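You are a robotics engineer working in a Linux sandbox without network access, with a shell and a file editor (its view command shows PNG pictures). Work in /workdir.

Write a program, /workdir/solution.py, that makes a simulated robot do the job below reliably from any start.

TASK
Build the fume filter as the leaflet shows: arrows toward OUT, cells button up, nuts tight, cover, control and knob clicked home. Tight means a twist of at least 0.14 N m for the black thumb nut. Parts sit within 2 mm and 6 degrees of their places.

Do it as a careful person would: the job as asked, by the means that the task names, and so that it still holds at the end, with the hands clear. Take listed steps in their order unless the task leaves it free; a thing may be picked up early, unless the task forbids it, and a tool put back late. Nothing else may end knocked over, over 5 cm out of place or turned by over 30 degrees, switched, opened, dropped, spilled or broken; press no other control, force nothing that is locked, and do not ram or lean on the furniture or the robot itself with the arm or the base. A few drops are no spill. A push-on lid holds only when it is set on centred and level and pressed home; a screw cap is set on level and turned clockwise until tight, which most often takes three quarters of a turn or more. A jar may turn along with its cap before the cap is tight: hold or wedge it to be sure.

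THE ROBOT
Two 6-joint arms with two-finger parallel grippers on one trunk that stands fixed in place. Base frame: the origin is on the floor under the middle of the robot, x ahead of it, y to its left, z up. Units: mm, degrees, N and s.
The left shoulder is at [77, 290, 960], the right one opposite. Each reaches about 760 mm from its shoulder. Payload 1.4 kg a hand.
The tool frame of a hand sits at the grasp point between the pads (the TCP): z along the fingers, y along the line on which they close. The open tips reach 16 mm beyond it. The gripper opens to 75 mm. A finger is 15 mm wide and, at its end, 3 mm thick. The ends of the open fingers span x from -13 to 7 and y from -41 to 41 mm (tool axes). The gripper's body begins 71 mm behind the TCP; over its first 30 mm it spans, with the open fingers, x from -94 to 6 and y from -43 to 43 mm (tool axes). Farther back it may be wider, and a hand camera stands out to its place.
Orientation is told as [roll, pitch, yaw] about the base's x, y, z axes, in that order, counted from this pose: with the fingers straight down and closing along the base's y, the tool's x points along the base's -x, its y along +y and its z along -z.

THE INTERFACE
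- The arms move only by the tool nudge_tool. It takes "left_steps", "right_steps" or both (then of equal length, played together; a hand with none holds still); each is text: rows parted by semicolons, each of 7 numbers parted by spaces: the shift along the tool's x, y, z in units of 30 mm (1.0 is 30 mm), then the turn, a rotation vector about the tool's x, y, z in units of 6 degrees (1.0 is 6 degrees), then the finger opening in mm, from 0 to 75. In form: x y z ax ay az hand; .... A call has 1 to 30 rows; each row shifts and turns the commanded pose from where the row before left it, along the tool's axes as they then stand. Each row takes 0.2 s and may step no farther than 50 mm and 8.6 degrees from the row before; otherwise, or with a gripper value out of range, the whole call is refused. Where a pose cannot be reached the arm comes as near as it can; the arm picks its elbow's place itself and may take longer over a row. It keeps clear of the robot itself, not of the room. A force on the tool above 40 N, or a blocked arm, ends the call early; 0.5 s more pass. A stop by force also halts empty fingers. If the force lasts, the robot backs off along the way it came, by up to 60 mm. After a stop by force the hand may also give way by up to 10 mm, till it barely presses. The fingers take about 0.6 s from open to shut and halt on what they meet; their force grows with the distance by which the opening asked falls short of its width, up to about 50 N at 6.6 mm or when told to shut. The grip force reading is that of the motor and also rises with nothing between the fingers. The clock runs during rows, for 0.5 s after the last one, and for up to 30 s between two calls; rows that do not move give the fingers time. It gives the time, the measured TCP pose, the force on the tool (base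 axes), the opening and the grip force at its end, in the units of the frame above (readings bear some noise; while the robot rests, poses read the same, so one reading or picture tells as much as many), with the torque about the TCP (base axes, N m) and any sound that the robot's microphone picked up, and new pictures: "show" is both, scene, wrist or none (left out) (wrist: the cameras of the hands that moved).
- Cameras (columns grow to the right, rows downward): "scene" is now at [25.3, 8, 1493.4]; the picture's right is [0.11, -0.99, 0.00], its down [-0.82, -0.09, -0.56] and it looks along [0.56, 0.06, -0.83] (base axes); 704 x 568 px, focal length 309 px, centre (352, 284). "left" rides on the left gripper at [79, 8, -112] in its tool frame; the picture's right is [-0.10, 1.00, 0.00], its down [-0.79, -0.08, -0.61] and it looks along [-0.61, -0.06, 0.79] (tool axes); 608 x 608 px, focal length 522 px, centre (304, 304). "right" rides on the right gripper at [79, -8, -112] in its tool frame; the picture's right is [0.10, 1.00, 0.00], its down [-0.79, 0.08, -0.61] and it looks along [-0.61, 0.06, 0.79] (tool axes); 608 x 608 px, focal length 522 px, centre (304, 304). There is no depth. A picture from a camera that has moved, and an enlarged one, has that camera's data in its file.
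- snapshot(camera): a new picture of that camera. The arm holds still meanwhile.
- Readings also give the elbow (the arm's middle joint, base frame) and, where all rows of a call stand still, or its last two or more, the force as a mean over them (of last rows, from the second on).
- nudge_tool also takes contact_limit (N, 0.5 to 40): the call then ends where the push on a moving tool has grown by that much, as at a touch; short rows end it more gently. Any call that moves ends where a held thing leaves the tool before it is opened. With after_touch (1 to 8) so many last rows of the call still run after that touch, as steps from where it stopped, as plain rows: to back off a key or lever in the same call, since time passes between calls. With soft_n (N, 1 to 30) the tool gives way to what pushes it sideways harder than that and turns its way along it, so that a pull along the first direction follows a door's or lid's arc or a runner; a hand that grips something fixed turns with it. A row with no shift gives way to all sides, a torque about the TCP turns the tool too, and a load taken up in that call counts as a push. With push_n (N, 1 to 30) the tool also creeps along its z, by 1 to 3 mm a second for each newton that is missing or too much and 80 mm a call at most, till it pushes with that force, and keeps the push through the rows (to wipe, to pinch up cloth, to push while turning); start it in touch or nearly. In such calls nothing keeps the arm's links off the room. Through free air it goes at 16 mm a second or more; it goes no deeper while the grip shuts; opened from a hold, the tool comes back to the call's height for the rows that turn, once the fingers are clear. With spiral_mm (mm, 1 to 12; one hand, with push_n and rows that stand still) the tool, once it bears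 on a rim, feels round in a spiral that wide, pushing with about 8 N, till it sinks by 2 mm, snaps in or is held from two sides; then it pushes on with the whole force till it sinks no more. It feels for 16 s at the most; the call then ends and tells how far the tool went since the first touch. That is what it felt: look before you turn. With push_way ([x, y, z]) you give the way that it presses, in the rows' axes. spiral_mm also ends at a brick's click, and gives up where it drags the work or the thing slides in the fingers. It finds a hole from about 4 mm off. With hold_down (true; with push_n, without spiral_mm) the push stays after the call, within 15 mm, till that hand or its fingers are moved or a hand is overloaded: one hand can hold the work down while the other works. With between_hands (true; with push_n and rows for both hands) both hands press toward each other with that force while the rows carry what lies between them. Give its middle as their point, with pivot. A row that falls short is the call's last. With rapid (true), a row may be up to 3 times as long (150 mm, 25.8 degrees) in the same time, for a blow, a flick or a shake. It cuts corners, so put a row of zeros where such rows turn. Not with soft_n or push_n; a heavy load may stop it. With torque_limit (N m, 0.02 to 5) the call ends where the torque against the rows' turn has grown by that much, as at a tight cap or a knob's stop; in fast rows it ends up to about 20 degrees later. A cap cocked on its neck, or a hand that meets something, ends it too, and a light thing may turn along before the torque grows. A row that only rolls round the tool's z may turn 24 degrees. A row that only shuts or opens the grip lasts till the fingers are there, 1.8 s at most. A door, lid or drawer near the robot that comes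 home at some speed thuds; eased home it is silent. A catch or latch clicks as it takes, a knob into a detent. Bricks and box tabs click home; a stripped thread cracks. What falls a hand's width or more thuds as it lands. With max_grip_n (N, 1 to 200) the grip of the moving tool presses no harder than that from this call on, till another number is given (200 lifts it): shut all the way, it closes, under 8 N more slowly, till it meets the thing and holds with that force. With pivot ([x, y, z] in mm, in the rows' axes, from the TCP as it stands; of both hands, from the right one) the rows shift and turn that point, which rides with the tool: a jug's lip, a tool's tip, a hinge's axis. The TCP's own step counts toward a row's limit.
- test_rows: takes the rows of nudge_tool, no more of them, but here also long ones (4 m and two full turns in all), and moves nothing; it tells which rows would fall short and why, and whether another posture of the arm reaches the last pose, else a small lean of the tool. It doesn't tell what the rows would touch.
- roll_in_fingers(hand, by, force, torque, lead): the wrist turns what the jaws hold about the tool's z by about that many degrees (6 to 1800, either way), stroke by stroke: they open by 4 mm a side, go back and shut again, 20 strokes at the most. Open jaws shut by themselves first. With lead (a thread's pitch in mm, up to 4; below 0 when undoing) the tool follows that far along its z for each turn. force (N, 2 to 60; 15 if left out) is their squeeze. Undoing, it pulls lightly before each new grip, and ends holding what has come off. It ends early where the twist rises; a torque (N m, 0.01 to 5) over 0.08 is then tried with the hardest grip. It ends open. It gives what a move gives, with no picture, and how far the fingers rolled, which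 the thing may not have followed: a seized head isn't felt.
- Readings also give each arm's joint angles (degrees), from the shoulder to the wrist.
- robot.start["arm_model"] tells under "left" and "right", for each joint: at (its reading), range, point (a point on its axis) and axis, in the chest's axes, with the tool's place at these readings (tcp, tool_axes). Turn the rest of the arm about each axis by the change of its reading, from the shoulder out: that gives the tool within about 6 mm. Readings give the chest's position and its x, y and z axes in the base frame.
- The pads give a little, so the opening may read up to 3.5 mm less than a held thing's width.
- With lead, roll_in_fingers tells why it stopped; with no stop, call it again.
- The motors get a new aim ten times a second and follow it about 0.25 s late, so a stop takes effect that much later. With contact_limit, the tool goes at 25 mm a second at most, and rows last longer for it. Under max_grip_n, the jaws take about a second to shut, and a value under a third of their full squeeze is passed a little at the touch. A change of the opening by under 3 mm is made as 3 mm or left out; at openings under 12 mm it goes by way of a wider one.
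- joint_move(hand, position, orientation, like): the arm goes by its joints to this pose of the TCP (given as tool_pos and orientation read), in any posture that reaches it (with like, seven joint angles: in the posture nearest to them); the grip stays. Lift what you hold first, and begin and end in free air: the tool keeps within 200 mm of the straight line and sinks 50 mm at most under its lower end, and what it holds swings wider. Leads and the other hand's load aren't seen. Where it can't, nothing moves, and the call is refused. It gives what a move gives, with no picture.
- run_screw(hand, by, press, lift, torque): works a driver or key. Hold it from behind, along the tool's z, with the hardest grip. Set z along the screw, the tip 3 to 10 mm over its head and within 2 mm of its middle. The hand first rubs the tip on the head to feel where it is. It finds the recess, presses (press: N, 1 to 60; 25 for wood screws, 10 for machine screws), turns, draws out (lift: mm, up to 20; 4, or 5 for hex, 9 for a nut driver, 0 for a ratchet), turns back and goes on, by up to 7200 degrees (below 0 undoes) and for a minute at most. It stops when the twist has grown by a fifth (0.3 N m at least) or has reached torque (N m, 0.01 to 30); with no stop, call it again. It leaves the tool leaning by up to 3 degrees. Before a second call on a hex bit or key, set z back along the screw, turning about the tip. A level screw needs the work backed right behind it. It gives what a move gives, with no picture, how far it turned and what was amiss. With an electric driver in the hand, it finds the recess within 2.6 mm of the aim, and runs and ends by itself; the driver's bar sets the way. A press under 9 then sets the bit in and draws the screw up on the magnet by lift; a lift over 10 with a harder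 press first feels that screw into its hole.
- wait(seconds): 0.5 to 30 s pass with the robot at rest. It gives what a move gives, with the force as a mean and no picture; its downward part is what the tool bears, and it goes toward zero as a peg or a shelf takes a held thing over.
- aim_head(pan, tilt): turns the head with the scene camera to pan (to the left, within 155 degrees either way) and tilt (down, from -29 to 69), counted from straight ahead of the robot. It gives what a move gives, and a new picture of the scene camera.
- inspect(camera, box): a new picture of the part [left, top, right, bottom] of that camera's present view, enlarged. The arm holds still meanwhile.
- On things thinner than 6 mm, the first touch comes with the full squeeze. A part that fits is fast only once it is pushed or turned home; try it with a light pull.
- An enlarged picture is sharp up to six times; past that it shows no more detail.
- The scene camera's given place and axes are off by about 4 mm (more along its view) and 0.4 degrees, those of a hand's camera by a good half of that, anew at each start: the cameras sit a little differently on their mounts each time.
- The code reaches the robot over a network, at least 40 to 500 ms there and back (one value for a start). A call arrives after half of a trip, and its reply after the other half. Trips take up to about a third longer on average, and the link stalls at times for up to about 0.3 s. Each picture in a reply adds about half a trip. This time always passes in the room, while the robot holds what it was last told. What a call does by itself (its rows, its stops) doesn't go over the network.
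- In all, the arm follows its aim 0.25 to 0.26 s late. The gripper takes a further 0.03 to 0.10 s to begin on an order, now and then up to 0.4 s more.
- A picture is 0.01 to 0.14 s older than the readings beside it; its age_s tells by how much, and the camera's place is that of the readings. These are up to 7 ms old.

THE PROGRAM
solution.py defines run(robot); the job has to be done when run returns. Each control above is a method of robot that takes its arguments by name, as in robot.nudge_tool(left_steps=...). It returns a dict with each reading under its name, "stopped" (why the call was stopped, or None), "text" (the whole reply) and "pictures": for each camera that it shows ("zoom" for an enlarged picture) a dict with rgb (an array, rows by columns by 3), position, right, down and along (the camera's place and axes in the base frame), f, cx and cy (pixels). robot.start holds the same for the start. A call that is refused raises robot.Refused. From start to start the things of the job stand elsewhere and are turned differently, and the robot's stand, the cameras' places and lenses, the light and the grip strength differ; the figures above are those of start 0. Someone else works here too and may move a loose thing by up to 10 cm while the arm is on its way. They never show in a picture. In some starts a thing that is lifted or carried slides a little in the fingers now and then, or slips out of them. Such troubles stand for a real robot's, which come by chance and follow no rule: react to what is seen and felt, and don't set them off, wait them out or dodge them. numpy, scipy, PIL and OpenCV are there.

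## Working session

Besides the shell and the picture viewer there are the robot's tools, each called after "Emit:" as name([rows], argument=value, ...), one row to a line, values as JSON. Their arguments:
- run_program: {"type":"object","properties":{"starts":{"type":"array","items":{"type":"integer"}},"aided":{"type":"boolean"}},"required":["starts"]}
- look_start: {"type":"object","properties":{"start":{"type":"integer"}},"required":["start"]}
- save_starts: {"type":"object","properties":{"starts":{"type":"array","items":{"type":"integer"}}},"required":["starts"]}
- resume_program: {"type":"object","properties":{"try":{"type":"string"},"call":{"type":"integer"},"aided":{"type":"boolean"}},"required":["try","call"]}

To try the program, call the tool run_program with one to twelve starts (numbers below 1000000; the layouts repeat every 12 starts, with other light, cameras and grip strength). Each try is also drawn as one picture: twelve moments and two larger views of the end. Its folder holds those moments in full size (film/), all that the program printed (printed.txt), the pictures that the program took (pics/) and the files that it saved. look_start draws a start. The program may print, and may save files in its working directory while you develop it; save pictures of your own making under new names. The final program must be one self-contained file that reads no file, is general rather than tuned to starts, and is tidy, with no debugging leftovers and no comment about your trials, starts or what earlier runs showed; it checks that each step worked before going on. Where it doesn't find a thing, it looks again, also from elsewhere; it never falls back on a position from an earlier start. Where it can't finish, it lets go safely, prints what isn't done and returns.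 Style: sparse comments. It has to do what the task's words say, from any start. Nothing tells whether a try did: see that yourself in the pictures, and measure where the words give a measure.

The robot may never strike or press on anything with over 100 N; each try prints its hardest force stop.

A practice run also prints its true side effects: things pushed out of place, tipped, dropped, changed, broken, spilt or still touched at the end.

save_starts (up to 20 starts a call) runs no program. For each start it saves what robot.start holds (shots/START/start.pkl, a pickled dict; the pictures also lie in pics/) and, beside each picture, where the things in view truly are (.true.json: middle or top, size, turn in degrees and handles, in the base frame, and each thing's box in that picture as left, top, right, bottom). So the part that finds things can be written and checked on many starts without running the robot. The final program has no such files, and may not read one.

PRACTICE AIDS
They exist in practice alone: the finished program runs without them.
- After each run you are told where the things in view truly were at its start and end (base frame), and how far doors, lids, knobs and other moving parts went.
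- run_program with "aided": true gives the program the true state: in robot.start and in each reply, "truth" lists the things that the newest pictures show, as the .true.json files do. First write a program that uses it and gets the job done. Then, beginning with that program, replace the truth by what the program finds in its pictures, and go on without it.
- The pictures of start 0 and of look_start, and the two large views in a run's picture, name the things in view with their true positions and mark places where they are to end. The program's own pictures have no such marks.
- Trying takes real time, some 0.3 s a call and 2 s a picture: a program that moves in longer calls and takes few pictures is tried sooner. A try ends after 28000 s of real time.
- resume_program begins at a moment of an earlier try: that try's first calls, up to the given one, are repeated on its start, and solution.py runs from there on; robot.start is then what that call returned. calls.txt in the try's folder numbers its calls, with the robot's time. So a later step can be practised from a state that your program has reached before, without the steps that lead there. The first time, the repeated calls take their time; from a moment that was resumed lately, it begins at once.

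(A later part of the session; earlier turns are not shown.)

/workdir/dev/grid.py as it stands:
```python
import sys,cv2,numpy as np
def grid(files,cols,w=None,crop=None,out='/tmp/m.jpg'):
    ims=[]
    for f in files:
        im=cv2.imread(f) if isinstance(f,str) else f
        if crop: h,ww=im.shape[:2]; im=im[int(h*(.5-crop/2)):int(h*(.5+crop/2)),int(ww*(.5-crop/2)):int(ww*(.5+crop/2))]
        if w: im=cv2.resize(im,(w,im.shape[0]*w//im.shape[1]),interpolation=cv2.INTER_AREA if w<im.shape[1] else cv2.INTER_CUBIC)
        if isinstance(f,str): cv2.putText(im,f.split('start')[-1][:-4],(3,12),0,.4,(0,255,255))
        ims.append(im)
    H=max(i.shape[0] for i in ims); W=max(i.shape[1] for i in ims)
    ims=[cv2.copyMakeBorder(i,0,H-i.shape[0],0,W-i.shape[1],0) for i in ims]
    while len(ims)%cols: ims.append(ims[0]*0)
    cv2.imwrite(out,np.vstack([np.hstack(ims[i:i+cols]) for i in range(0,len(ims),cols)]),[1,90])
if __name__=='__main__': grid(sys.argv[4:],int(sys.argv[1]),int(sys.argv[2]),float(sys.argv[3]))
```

```bash
cd /workdir && P=runs/051_start1022/pics; python dev/grid.py 4 400 0.8 $P/579_left.png $P/594_left.png $P/619_left.png $P/649_zoom.png $P/658_left.png $P/669_zoom.png $P/678_left.png $P/691_right.png $P/704_right.png $P/727_right.png $P/750_left.png $P/897_zoom.png
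```

```text
(no output)
```

View /tmp/m.jpg

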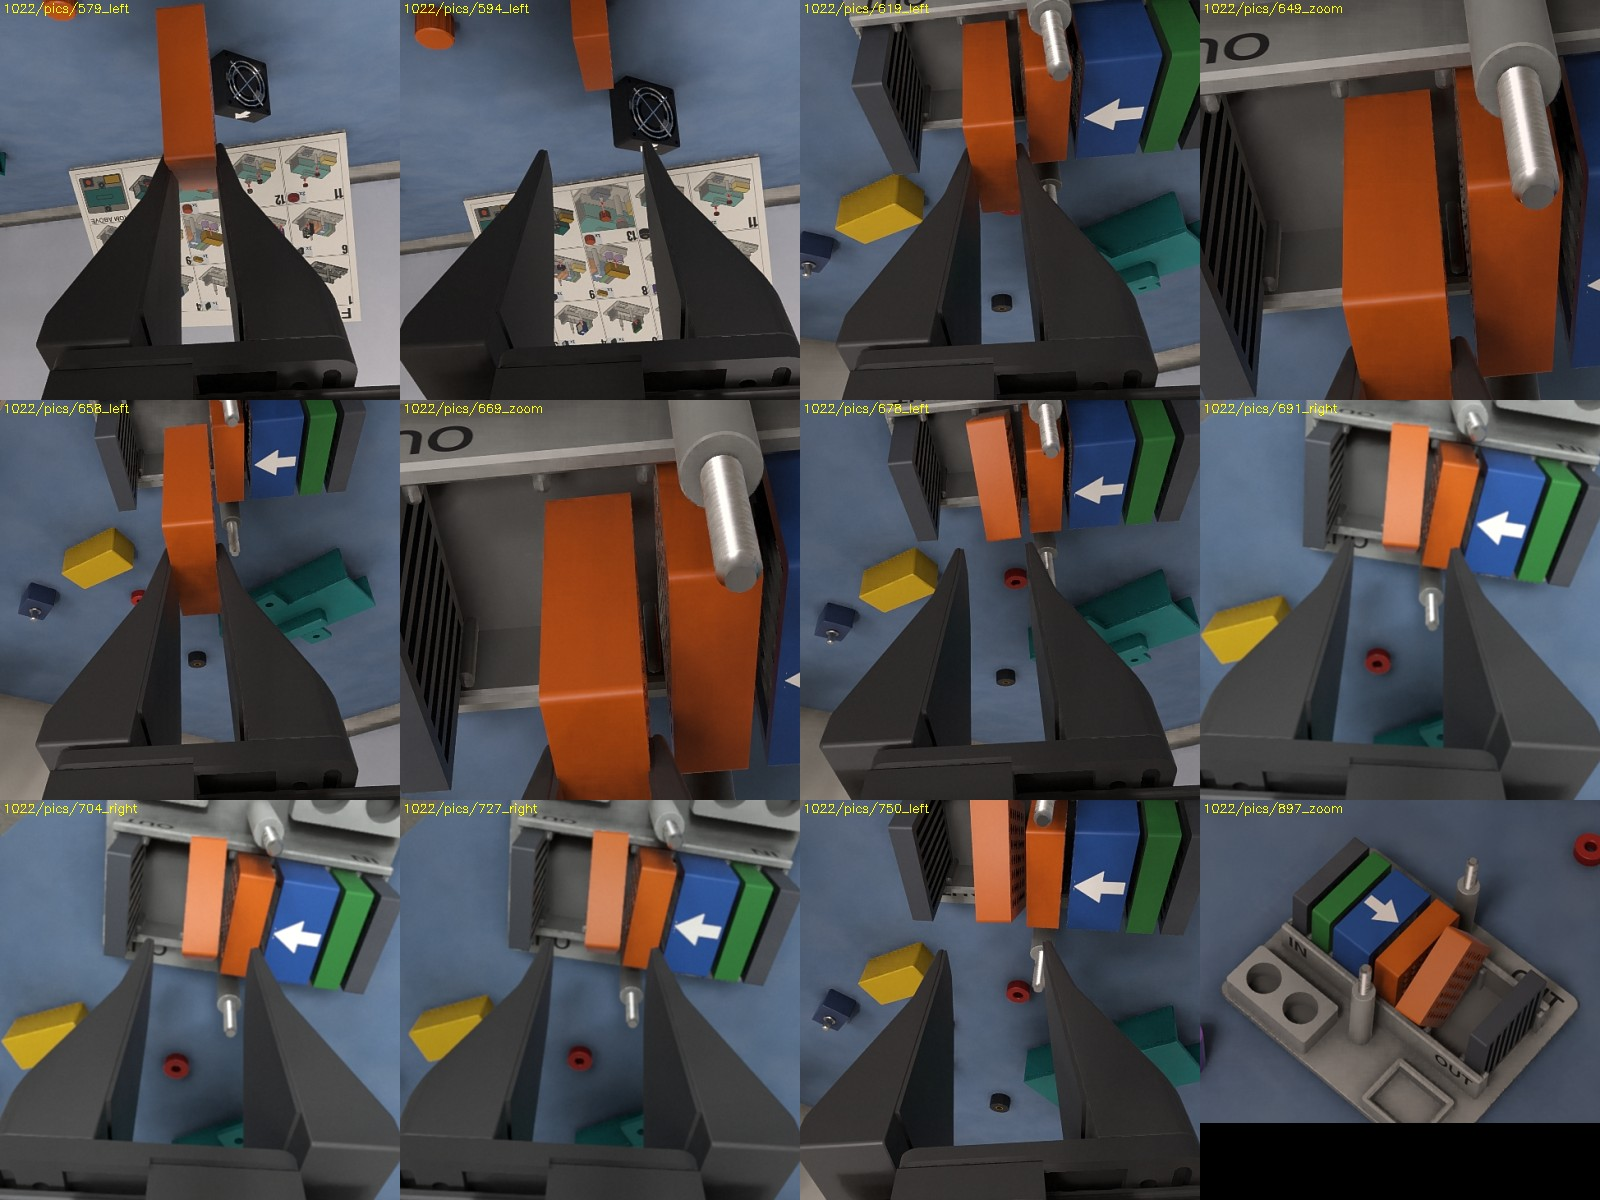

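```bash
cd /workdir && cat src/c_see.py; cat dev/replay.py
```

```text
# ---------------------------------------------------------------- fitting outlines to pictures

def camera_frame(picture):
    u, _, vt = np.linalg.svd(np.array([picture['right'], picture['down'], picture['along']], float).T)
    return frame(u @ vt, picture['position'])


class View:
    def __init__(self, picture, camera):
        self.rgb, self.camera, self.f = picture['rgb'], camera, picture['f']
        self.centre = np.array([picture['cx'], picture['cy']]) - 0.5
        self.size = np.array(self.rgb.shape[1::-1])
        self.tone = cv2.GaussianBlur(np.log(self.rgb.astype(np.float32) + 15), (0, 0), 1.0)
        self.gx, self.gy = (cv2.Sobel(self.tone, -1, i, 1 - i) / 8 for i in (1, 0))
        self.noise = max(float(np.median(norm(self.gx[::3, ::3], axis=2))), 0.003)

    def project(self, P):
        d = apply(inv(self.camera.world), P)
        return self.centre + self.f * d[..., :2] / np.maximum(d[..., 2:], 1), d[..., 2]

    def on_level(self, u, z):
        C = self.camera.world
        u = np.asarray(u, float)
        ray = np.concatenate([(u - self.centre) / self.f, np.ones(u.shape[:-1] + (1,))], -1) @ C[:3, :3].T
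        return C[:3, 3] + ray * (z - C[2, 3]) / np.minimum(ray[..., 2:], -0.02)

    def inside(self, u, margin=4):
        return ((u > margin) & (u < self.size - 1 - margin)).all(-1)

    def contour(self, node, others):
        """The edge samples of node that this view should show."""
        W, eye = node.world, self.camera.world[:3, 3]
        E = node.shape.edges
        look = apply(inv(W), eye) - E[:, :3]
        a, b = (look * E[:, 6:9]).sum(1) > 0, (look * E[:, 9:12]).sum(1) > 0
        E = E[(a != b) | (a & (E[:, 12] > 0))]
        u, depth = self.project(apply(W, E[:, :3]))
        E = E[self.inside(u) & (depth > 20)]
        for other in [node] + [o for o in others if o is not node]:
            if len(E):
                A = inv(other.world)
                grow = -0.2 if other is node else other.grow
                E = E[~other.shape.hides(apply(A, eye), apply(A @ W, E[:, :3]), grow)]
        return E

    def normals(self, node, E):
        W = node.world
        P = apply(W, E[:, :3])
        u, depth = self.project(P)
        t = self.project(P + 0.01 * E[:, 3:6] @ W[:3, :3].T)[0] - u
        t /= norm(t, axis=1, keepdims=True) + 1e-12
        return P, u, np.c_[-t[:, 1], t[:, 0]], depth

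    def match(self, u, n, spread):
        """For each sample the offset along n to the likeliest picture edge, and its weight."""
        reach = int(min(2.5 * spread.max() + 2, 45))
        s = np.arange(-reach, reach + 1, dtype=np.float32)
        at = (u[:, None] + n[:, None] * s[:, None]).astype(np.float32)
        gx, gy = (cv2.remap(g, at, None, cv2.INTER_LINEAR) for g in (self.gx, self.gy))
        nx, ny = (n[:, k, None, None].astype(np.float32) for k in (0, 1))
        across, along = norm(gx * nx + gy * ny, axis=2), norm(gy * nx - gx * ny, axis=2)
        a, b, c = across[:, :-2], across[:, 1:-1], across[:, 2:]
        peak = (b > a) & (b >= c)
        where = s[1:-1] + np.where(peak, (a - c) / (2 * np.minimum(a - 2 * b + c, -1e-9)), 0)
        power = np.maximum(b - 1.5 * along[:, 1:-1], 0) / (3 * self.noise)
        w = peak * power ** 2 / (1 + power ** 2) * np.minimum(power / 5, 1) ** 0.3
        w = w * np.exp(-0.5 * (where / spread[:, None]) ** 2)
        total = (w * w).sum(1)
        return (w * w * where).sum(1) / (total + 1e-12), w.max(1)

    def support(self, node, others, slack=0.45):
        """The share of the node's expected edges that the picture shows, and their number."""
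        E = self.contour(node, others)
        if not len(E):
            return 0.0, 0
        _, u, n, depth = self.normals(node, E)
        return float(self.match(u, n, np.maximum(slack * self.f / depth, 1.0))[1].mean()), len(E)

    def likeness(self, badge, W, others):
        """How well the picture agrees with the badge of a part at W; None where it is not shown."""
        P, eye = apply(W, badge.points).reshape(-1, 3), self.camera.world[:3, 3]
        u, depth = self.project(P)
        shown = self.inside(u) & (depth > 20)
        for other in others:
            A = inv(other.world)
            shown &= ~other.shape.hides(apply(A, eye), apply(A, P), other.grow)
        if shown.mean() < 0.95 or angle(W[:3, :3] @ badge.normal, eye - P.mean(0)) > 72:
            return None
        return badge.rate(cv2.remap(self.tone, u.reshape(*U.shape, 2).astype(np.float32), None, cv2.INTER_LINEAR))

    def orient(self, part, others):
        """Of the poses with the part's outline, takes the one that its badge has spoken for most so far.
        Tells whether that matters."""
        if not part.votes:
            return False
        scores = [self.likeness(part.kind.badge, part.world @ A, others) for _, A in part.votes]
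        top = max(s or 0 for s in scores)
        votes = [(0.7 * v + (0 if s is None else s - max(0.4, top - 0.15)), A) for s, (v, A) in zip(scores, part.votes)]
        _, best = max(votes, key=lambda o: o[0] + 0.02 * (part.world @ o[1])[2, 2] + 0.002 * np.trace(o[1]))
        dbg.say('  badge', part.kind.name, [s and round(float(s), 2) for s in scores]) if np.trace(best) < 3.9 else None  #D
        part.T, part.votes = part.T @ best, [(v, inv(best) @ A) for v, A in votes]
        return not any(np.allclose(best, twin) for twin in part.kind.twins)

    def best_shift(self, u, n, reach):
        """The shift in pixels that lays the samples on the most edges of their direction."""
        k = max(1, int(reach / 12))
        J = np.dstack([(self.gx ** 2).sum(2), (self.gx * self.gy).sum(2), (self.gy ** 2).sum(2)])
        power = J[..., 0] + J[..., 2]
        J = np.dstack([J[..., 0] - J[..., 2], 2 * J[..., 1]]) / (power + (5 * self.noise) ** 2)[..., None]
        J = cv2.GaussianBlur(J, (0, 0), max(k * 0.8, 1.0))
        g = np.arange(-(reach // k) * k, reach + 1, k)
        X = np.clip(u[:, 0, None, None] + g + 0.5, 0, self.size[0] - 1).astype(int)
        Y = np.clip(u[:, 1, None, None] + g[:, None] + 0.5, 0, self.size[1] - 1).astype(int)
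        way = np.c_[n[:, 0] ** 2 - n[:, 1] ** 2, 2 * n[:, 0] * n[:, 1]]
        score = (np.maximum(np.einsum('nyxc,nc->nyx', J[Y, X], way), 0) ** 1.5).mean(0)
        score *= 1 - 0.15 * (g ** 2 + g[:, None] ** 2) / reach ** 2
        y, x = np.unravel_index(score.argmax(), score.shape)
        return np.array([g[x], g[y]], float), float(score.max())


def fit(views, seen, free, others, spreads, prior=None):
    """Moves the free nodes (node: six sigmas or a covariance) till the edges of the seen ones lie on the
    pictures. Spreads are the search widths of the rounds, in mm. Returns each free node's covariance."""
    nodes = list(free)
    prior = {n: n.T for n in nodes} | (prior or {})
    stiff = block_diag(*(np.linalg.inv(c if np.ndim(c) == 2 else np.diag(np.square(c))) for c in free.values()))
    for k, spread in enumerate(spreads):
        if k % 3 == 0:
            samples = [(v, s, v.contour(s, others)) for v in views for s in seen]
        H = stiff.copy()
        g = stiff @ np.concatenate([offset(n.T, prior[n]) for n in nodes])
        for v, s, E in samples:
            if len(E) < 3:
                continue
            P, u, n, depth = v.normals(s, E)
            scale = v.f / depth
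            r, w = v.match(u, n, np.maximum(spread * scale, 0.8))
            w = w / (0.4 ** 2 + (0.15 * scale) ** 2 + (0.6 * spread * scale) ** 2)
            G = scale[:, None] * np.c_[n, -(n * (u - v.centre)).sum(1) / v.f] @ v.camera.world[:3, :3].T
            J = np.zeros((len(E), len(g)))
            for sign, chain in ((1, s.chain()), (-1, v.camera.chain())):
                for node in set(chain) & set(nodes):
                    A = node.parent.world[:3, :3] if node.parent else np.eye(3)
                    i = 6 * nodes.index(node)
                    J[:, i:i + 6] += sign * np.c_[G @ A, DEG * np.cross(P - node.world[:3, 3], G) @ A]
            H += J.T @ (J * w[:, None])
            g += J.T @ (w * r)
        for node, x in zip(nodes, np.linalg.solve(H, g).reshape(-1, 6)):
            node.T = moved(node.T, x)
    C = np.linalg.inv(H)
    return {n: C[6 * i:6 * i + 6, 6 * i:6 * i + 6] for i, n in enumerate(nodes)}


# exec this; B,args=load('runs/x/k_0108.pkl'); B.look(*args)
import sys,pickle,json,time,glob; sys.path.insert(0,'/workdir/dev')
for f in sorted(glob.glob('/workdir/src/*.py')): exec(open(f).read())
exec(open('/workdir/dev/dbg.py').read())
START=pickle.load(open('/workdir/shots/0/start.pkl','rb'))
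class Fake:
    Refused=KeyError; start=START; n=0; last={'time_s':0}; truth=None
    def nxt(s,**k): return {'pictures':{c:{**p,'rgb':cv2.imdecode(p['rgb'],1)} for c,p in s.shots.pop(0).items()}}
    snapshot=inspect=aim_head=nxt
dbg.f=sys.stdout; OUT=[]; dbg.save=classmethod(lambda c,n,im: OUT.append(im))
def load(path):
    D=pickle.load(open(path,'rb')); R=Fake(); R.shots=list(D['shots']); R.truth=D['truth']; dbg.robot=R; B=Handler(R); dbg.restore(B,path)
    for a in B.arms: a.park=lambda *x: None
    return B,[B.arms[v] if t=='arm' else B.parts[v] if t=='part' else v if v is None else np.array(v) for t,v in D['args']]
def show(ims,h=600): cv2.imwrite('/tmp/m.jpg',np.hstack([cv2.resize(i,(i.shape[1]*h//i.shape[0],h)) for i in ims])[:,:,::-1])
```

```bash
cd /workdir && cat src/d_find.py; cat dev/t_miss.py; cat dev/x1.py; cat dev/build.py
```

```text
# ---------------------------------------------------------------- finding parts

# log(red / green), log(blue / green) and the range of log brightness, all against the table's
PAINTS = {'grey': (0.17, -0.22, -0.5, 0.9), 'slate': (0.10, -0.08, -2.0, -0.1), 'black': (0.16, -0.15, -2.5, -0.15),
          'navy': (0.01, 0.14, -1.5, -0.1), 'blue': (-0.28, 0.35, -1.8, 0.3), 'green': (-0.50, -0.72, -1.8, 0.4),
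          'teal': (-0.87, -0.19, -1.8, 0.5), 'red': (1.25, -0.23, -1.8, 0.5), 'orange': (0.87, -1.0, -1.8, 0.6),
          'yellow': (0.38, -1.55, -1.5, 0.8), 'purple': (0.45, 0.42, -1.5, 0.6)}


def silhouette(view, shape, T, mask, corner=(0, 0)):
    for s in shape.solids:
        u, depth = view.project(apply(T, s.corners))
        if (depth > 5).sum() > 2:
            hull = cv2.convexHull(np.clip((u[depth > 5] - corner) * 8, -1e5, 1e5).round().astype(np.int32))
            cv2.fillConvexPoly(mask, hull, 1, shift=3)
    return mask


def covered(view, nodes):
    mask = np.zeros(view.rgb.shape[:2], np.uint8)
    for node in nodes:
        silhouette(view, node.shape, node.world, mask)
    return mask


def swell(mask, by):
    return cv2.dilate(mask.astype(np.uint8), cv2.getStructuringElement(cv2.MORPH_ELLIPSE, (2 * by + 1,) * 2))


def rests(kind, toppled):
    """The ways in which a kind can lie on the table, as turns from upright."""
    ways = [np.eye(4)]
    if toppled and kind is not BASE:
        ways.append(turn(1, 90))
        if kind in (COVER, CONTROL):
            ways.append(turn(0, 90))
        if kind in PANELS:
            ways += [turn(1, a) for a in (25, 48, 70)]
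        if kind is HOOD:
            ways = [np.eye(4), turn(0, 166), turn(0, 46), turn(1, 90)]
    return ways


class Finder:
    """Tells the table from the parts in one view, and looks for parts of a kind."""

    def __init__(self, view, level, arms):
        self.view, self.level, self.arms = view, level, arms
        tone = np.log(cv2.GaussianBlur(view.rgb.astype(np.float32), (0, 0), 1.0) + 8)
        hue = np.dstack([tone[..., 0] - tone[..., 1], tone[..., 2] - tone[..., 1], tone.mean(2)])
        self.blind = swell(covered(view, arms), 6) > 0
        ground = view.on_level(np.dstack(np.indices(self.blind.shape)[::-1]), level)
        near = (abs(ground[..., 0] - 530) < 200) & (abs(ground[..., 1]) < 420) & ~self.blind
        sample = hue[near] if near.sum() > 2000 else hue.reshape(-1, 3)
        self.hue = hue - np.median(sample, axis=0)
        self.table = np.exp(-(norm(self.hue[..., :2], axis=2) / 0.085) ** 4) * (self.hue[..., 2] > -1.3)
        self.table[self.blind] = 0
        self.bare = self.table * np.clip((self.hue[..., 2] + 0.7) / 0.4, 0.25, 1)

    def paint(self, name):
        a, b, dark, bright = PAINTS[name]
        strong = np.hypot(a, b) > 0.4
        start = np.array(PAINTS['grey'][:2]) * (name != 'blue') if strong else np.zeros(2)
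        way, d = np.array([a, b]) - start, self.hue[..., :2] - start
        t = np.clip(d @ way / (way @ way), 0.45 if strong else 0.85, 1.5 if strong else 1.3)
        width = 0.05 + 0.17 * t * norm(way)
        like = np.exp(-(norm(d - t[..., None] * way, axis=2) / width) ** 4)
        lit = (self.hue[..., 2] > dark) & (self.hue[..., 2] < bright)
        return (like * lit * (1 - self.bare) * ~self.blind).astype(np.float32)

    def merit(self, part, paint, known):
        """How well the view bears out a part at its pose; 0 where it speaks against it."""
        eye = self.view.camera.world[:3, 3]
        others = [k for k in known if k is not part]
        nearer = [k for k in others if norm(k.world[:3, 3] - eye) < norm(part.world[:3, 3] - eye)]
        body = covered(self.view, [part])
        shown = (body > 0) & ~self.blind & (covered(self.view, nearer) == 0)
        rim = (swell(body, 5) > swell(body, 2)) & ~self.blind & (swell(covered(self.view, others), 2) == 0)
        framed = self.view.inside(self.view.project(apply(part.world, part.shape.corners))[0], 0).all()
        if shown.sum() < max(0.3 * body.sum(), 20) or not rim.any() or not framed:
            return 0.0
        edges, _ = self.view.support(part, others + self.arms, 1.0)
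        own, bare, spill = paint[shown].mean(), self.bare[shown].mean(), paint[rim].mean()
        if own < 0.12 or bare > 0.3 or spill > 0.45 or edges < 0.3 or self.table[rim].mean() < 0.15:
            return 0.0
        return max(edges + 0.5 * min(own, 0.6) - 1.5 * bare - spill + 0.2 * self.table[rim].mean(), 0.0)

    def guesses(self, kind, paint, known, toppled):
        view = self.view
        taken = swell(covered(view, known), 1) > 0
        fresh = paint * ~taken
        gain = (fresh + 0.25 * (1 - self.table - fresh) * ~(taken | self.blind) - self.bare).astype(np.float32)
        blobs = cv2.morphologyEx((fresh > 0.5).astype(np.uint8), cv2.MORPH_OPEN, np.ones((2, 2), np.uint8))
        _, _, stats, centres = cv2.connectedComponentsWithStats(swell(blobs, 2))
        found = []
        for (left, top, w, h, area), centre in zip(stats[1:], centres[1:]):
            x, y, _ = view.on_level(centre, self.level + kind.size[2] / 2)
            scale = view.f / view.project(np.array([x, y, self.level]))[1]
            least = np.prod(np.sort(kind.size)[:2]) * scale ** 2
            if not (200 < x < 860 and abs(y) < 620 and 0.25 * least < area < 60 * least):
                continue
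            if self.table[max(top - 4, 0):top + h + 4, max(left - 4, 0):left + w + 4].mean() < 0.08:
                continue
            pad = int(kind.shape.radius * scale * 1.3) + 8
            region = [cv2.copyMakeBorder(m, *[2 * pad] * 4, cv2.BORDER_CONSTANT)
                      [top:top + h + 4 * pad, left:left + w + 4 * pad] for m in (gain, fresh)]
            found.append([])
            for k, rest in enumerate(rests(kind, toppled)):
                span = 1 if kind.is_round and k == 0 else 360 if kind in (BASE, CONTROL) or leans(rest) else 180
                trials = []
                for yaw in range(0, span, 10):
                    T = resting(kind, turn(2, yaw) @ rest, x, y, self.level)
                    at = view.project(T[:3, 3])[0]
                    body = silhouette(view, kind.shape, T, np.zeros((2 * pad + 1,) * 2, np.uint8), at - pad)
                    score = sum(sign * cv2.matchTemplate(m, t.astype(np.float32), cv2.TM_CCORR) for sign, m, t in
                                ((1, region[0], body), (-0.7, region[1], swell(body, 4) - swell(body, 1))))
                    _, best, _, (u, v) = cv2.minMaxLoc(score)
                    T[:3, 3] = view.on_level((left + u - pad, top + v - pad), T[2, 3])
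                    trials.append((best / body.sum() * body.sum() ** 0.3, T))
                value = np.array([t[0] for t in trials])
                found[-1] += [trials[i] for i in np.argsort(-value)
                              if value[i] > 0 and value[i] >= max(value[i - 1], value[(i + 1) % len(value)])][:4]
        found = sorted(filter(None, found), key=lambda blob: -max(value for value, _ in blob))
        return [T for blob in found[:12] for _, T in blob]

    def refine(self, part, others):
        """Fits a guess to the view. One that leans may tilt, but stays in touch with the table."""
        if not leans(part.T):
            return fit([self.view], [part], {part: (4, 4, 0.05, 0.1, 0.1, 8)}, others, (3, 2, 2, 1.5, 1, 0.7))
        for spreads in ((4, 3, 3), (2, 2, 1.5), (1, 0.7)):
            fit([self.view], [part], {part: (4, 4, 1, 8, 8, 8)}, others, spreads)
            z = resting(part.kind, part.T, 0, 0, self.level)[2, 3]
            part.T[:3, 3] = self.view.on_level(self.view.project(part.T[:3, 3])[0], z)

    def find(self, kind, known, toppled):
        """The best part of this kind that is not among the known ones, or None."""
        paint, found = self.paint(kind.colour), []
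        for T in self.guesses(kind, paint, known, toppled):
            part = Part(kind, T)
            self.refine(part, known + self.arms)
            if all(k.shape.distance(apply(inv(k.world), T[None, :3, 3]))[0] >= 0 for k in known):
                part.merit = self.merit(part, paint, known) - 0.06 * leans(T)
                found.append(part)
        return max((p for p in found if p.merit > 0.45), key=lambda p: p.merit, default=None)
import glob,re,sys
for f in sorted(glob.glob(f'runs/{sys.argv[1]}_start*/log.txt')):
    L=open(f).read().split('\n'); print('==',f[5:-8])
    idx=[i for i,l in enumerate(L) if 'DROP forced' in l]+[len(L)]
    for a,b in zip(idx,idx[1:]):
        out=[L[a].split()[0]+' '+' '.join(L[a].split()[4:]).replace('along','al').replace('across','ac').replace('right','r').replace('left','L')]
        for l in L[a+1:b]:
            if '   down ' in l or '   stall ' in l:
                v=[float(x) for x in re.search(r'\[([^\]]*)\]',l).group(1).split()]; out.append('%s(%.0f,z%.0f)'%(l.split()[2][0],(v[0]**2+v[1]**2)**.5,v[2]))
            elif 'CHANGED' in l: out.append('!'+l.split('CHANGED')[1].replace('the ','').replace('damper ','').replace('ring ','').strip()[:14])
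            elif 'NOT HOME' in l: out.append('NH')
            elif ' stage ' in l: out.append('stage')
            elif 'SEAT' in l:
                m=re.search(r'true \[([^\]]*)\].*tilt (\d+)',l); out.append('S z%s t%s'%(m.group(1).split()[2],m.group(2)) if m else 'S?')
        print('  ',' '.join(out)[:200])
def go(robot):
    real_run(robot)
import sys,glob
src=''.join(open(f).read().rstrip('\n')+'\n\n\n' for f in sorted(glob.glob('/workdir/src/*.py')))
if len(sys.argv)>1: src=src.replace('def run(robot)','def real_run(robot)')+open('/workdir/dev/dbg.py').read()+open(sys.argv[1]).read()
else: src=''.join(l for l in src.splitlines(True) if not l.rstrip().endswith('#D')).rstrip('\n')+'\n'
open('/workdir/solution.py','w').write(src)
```

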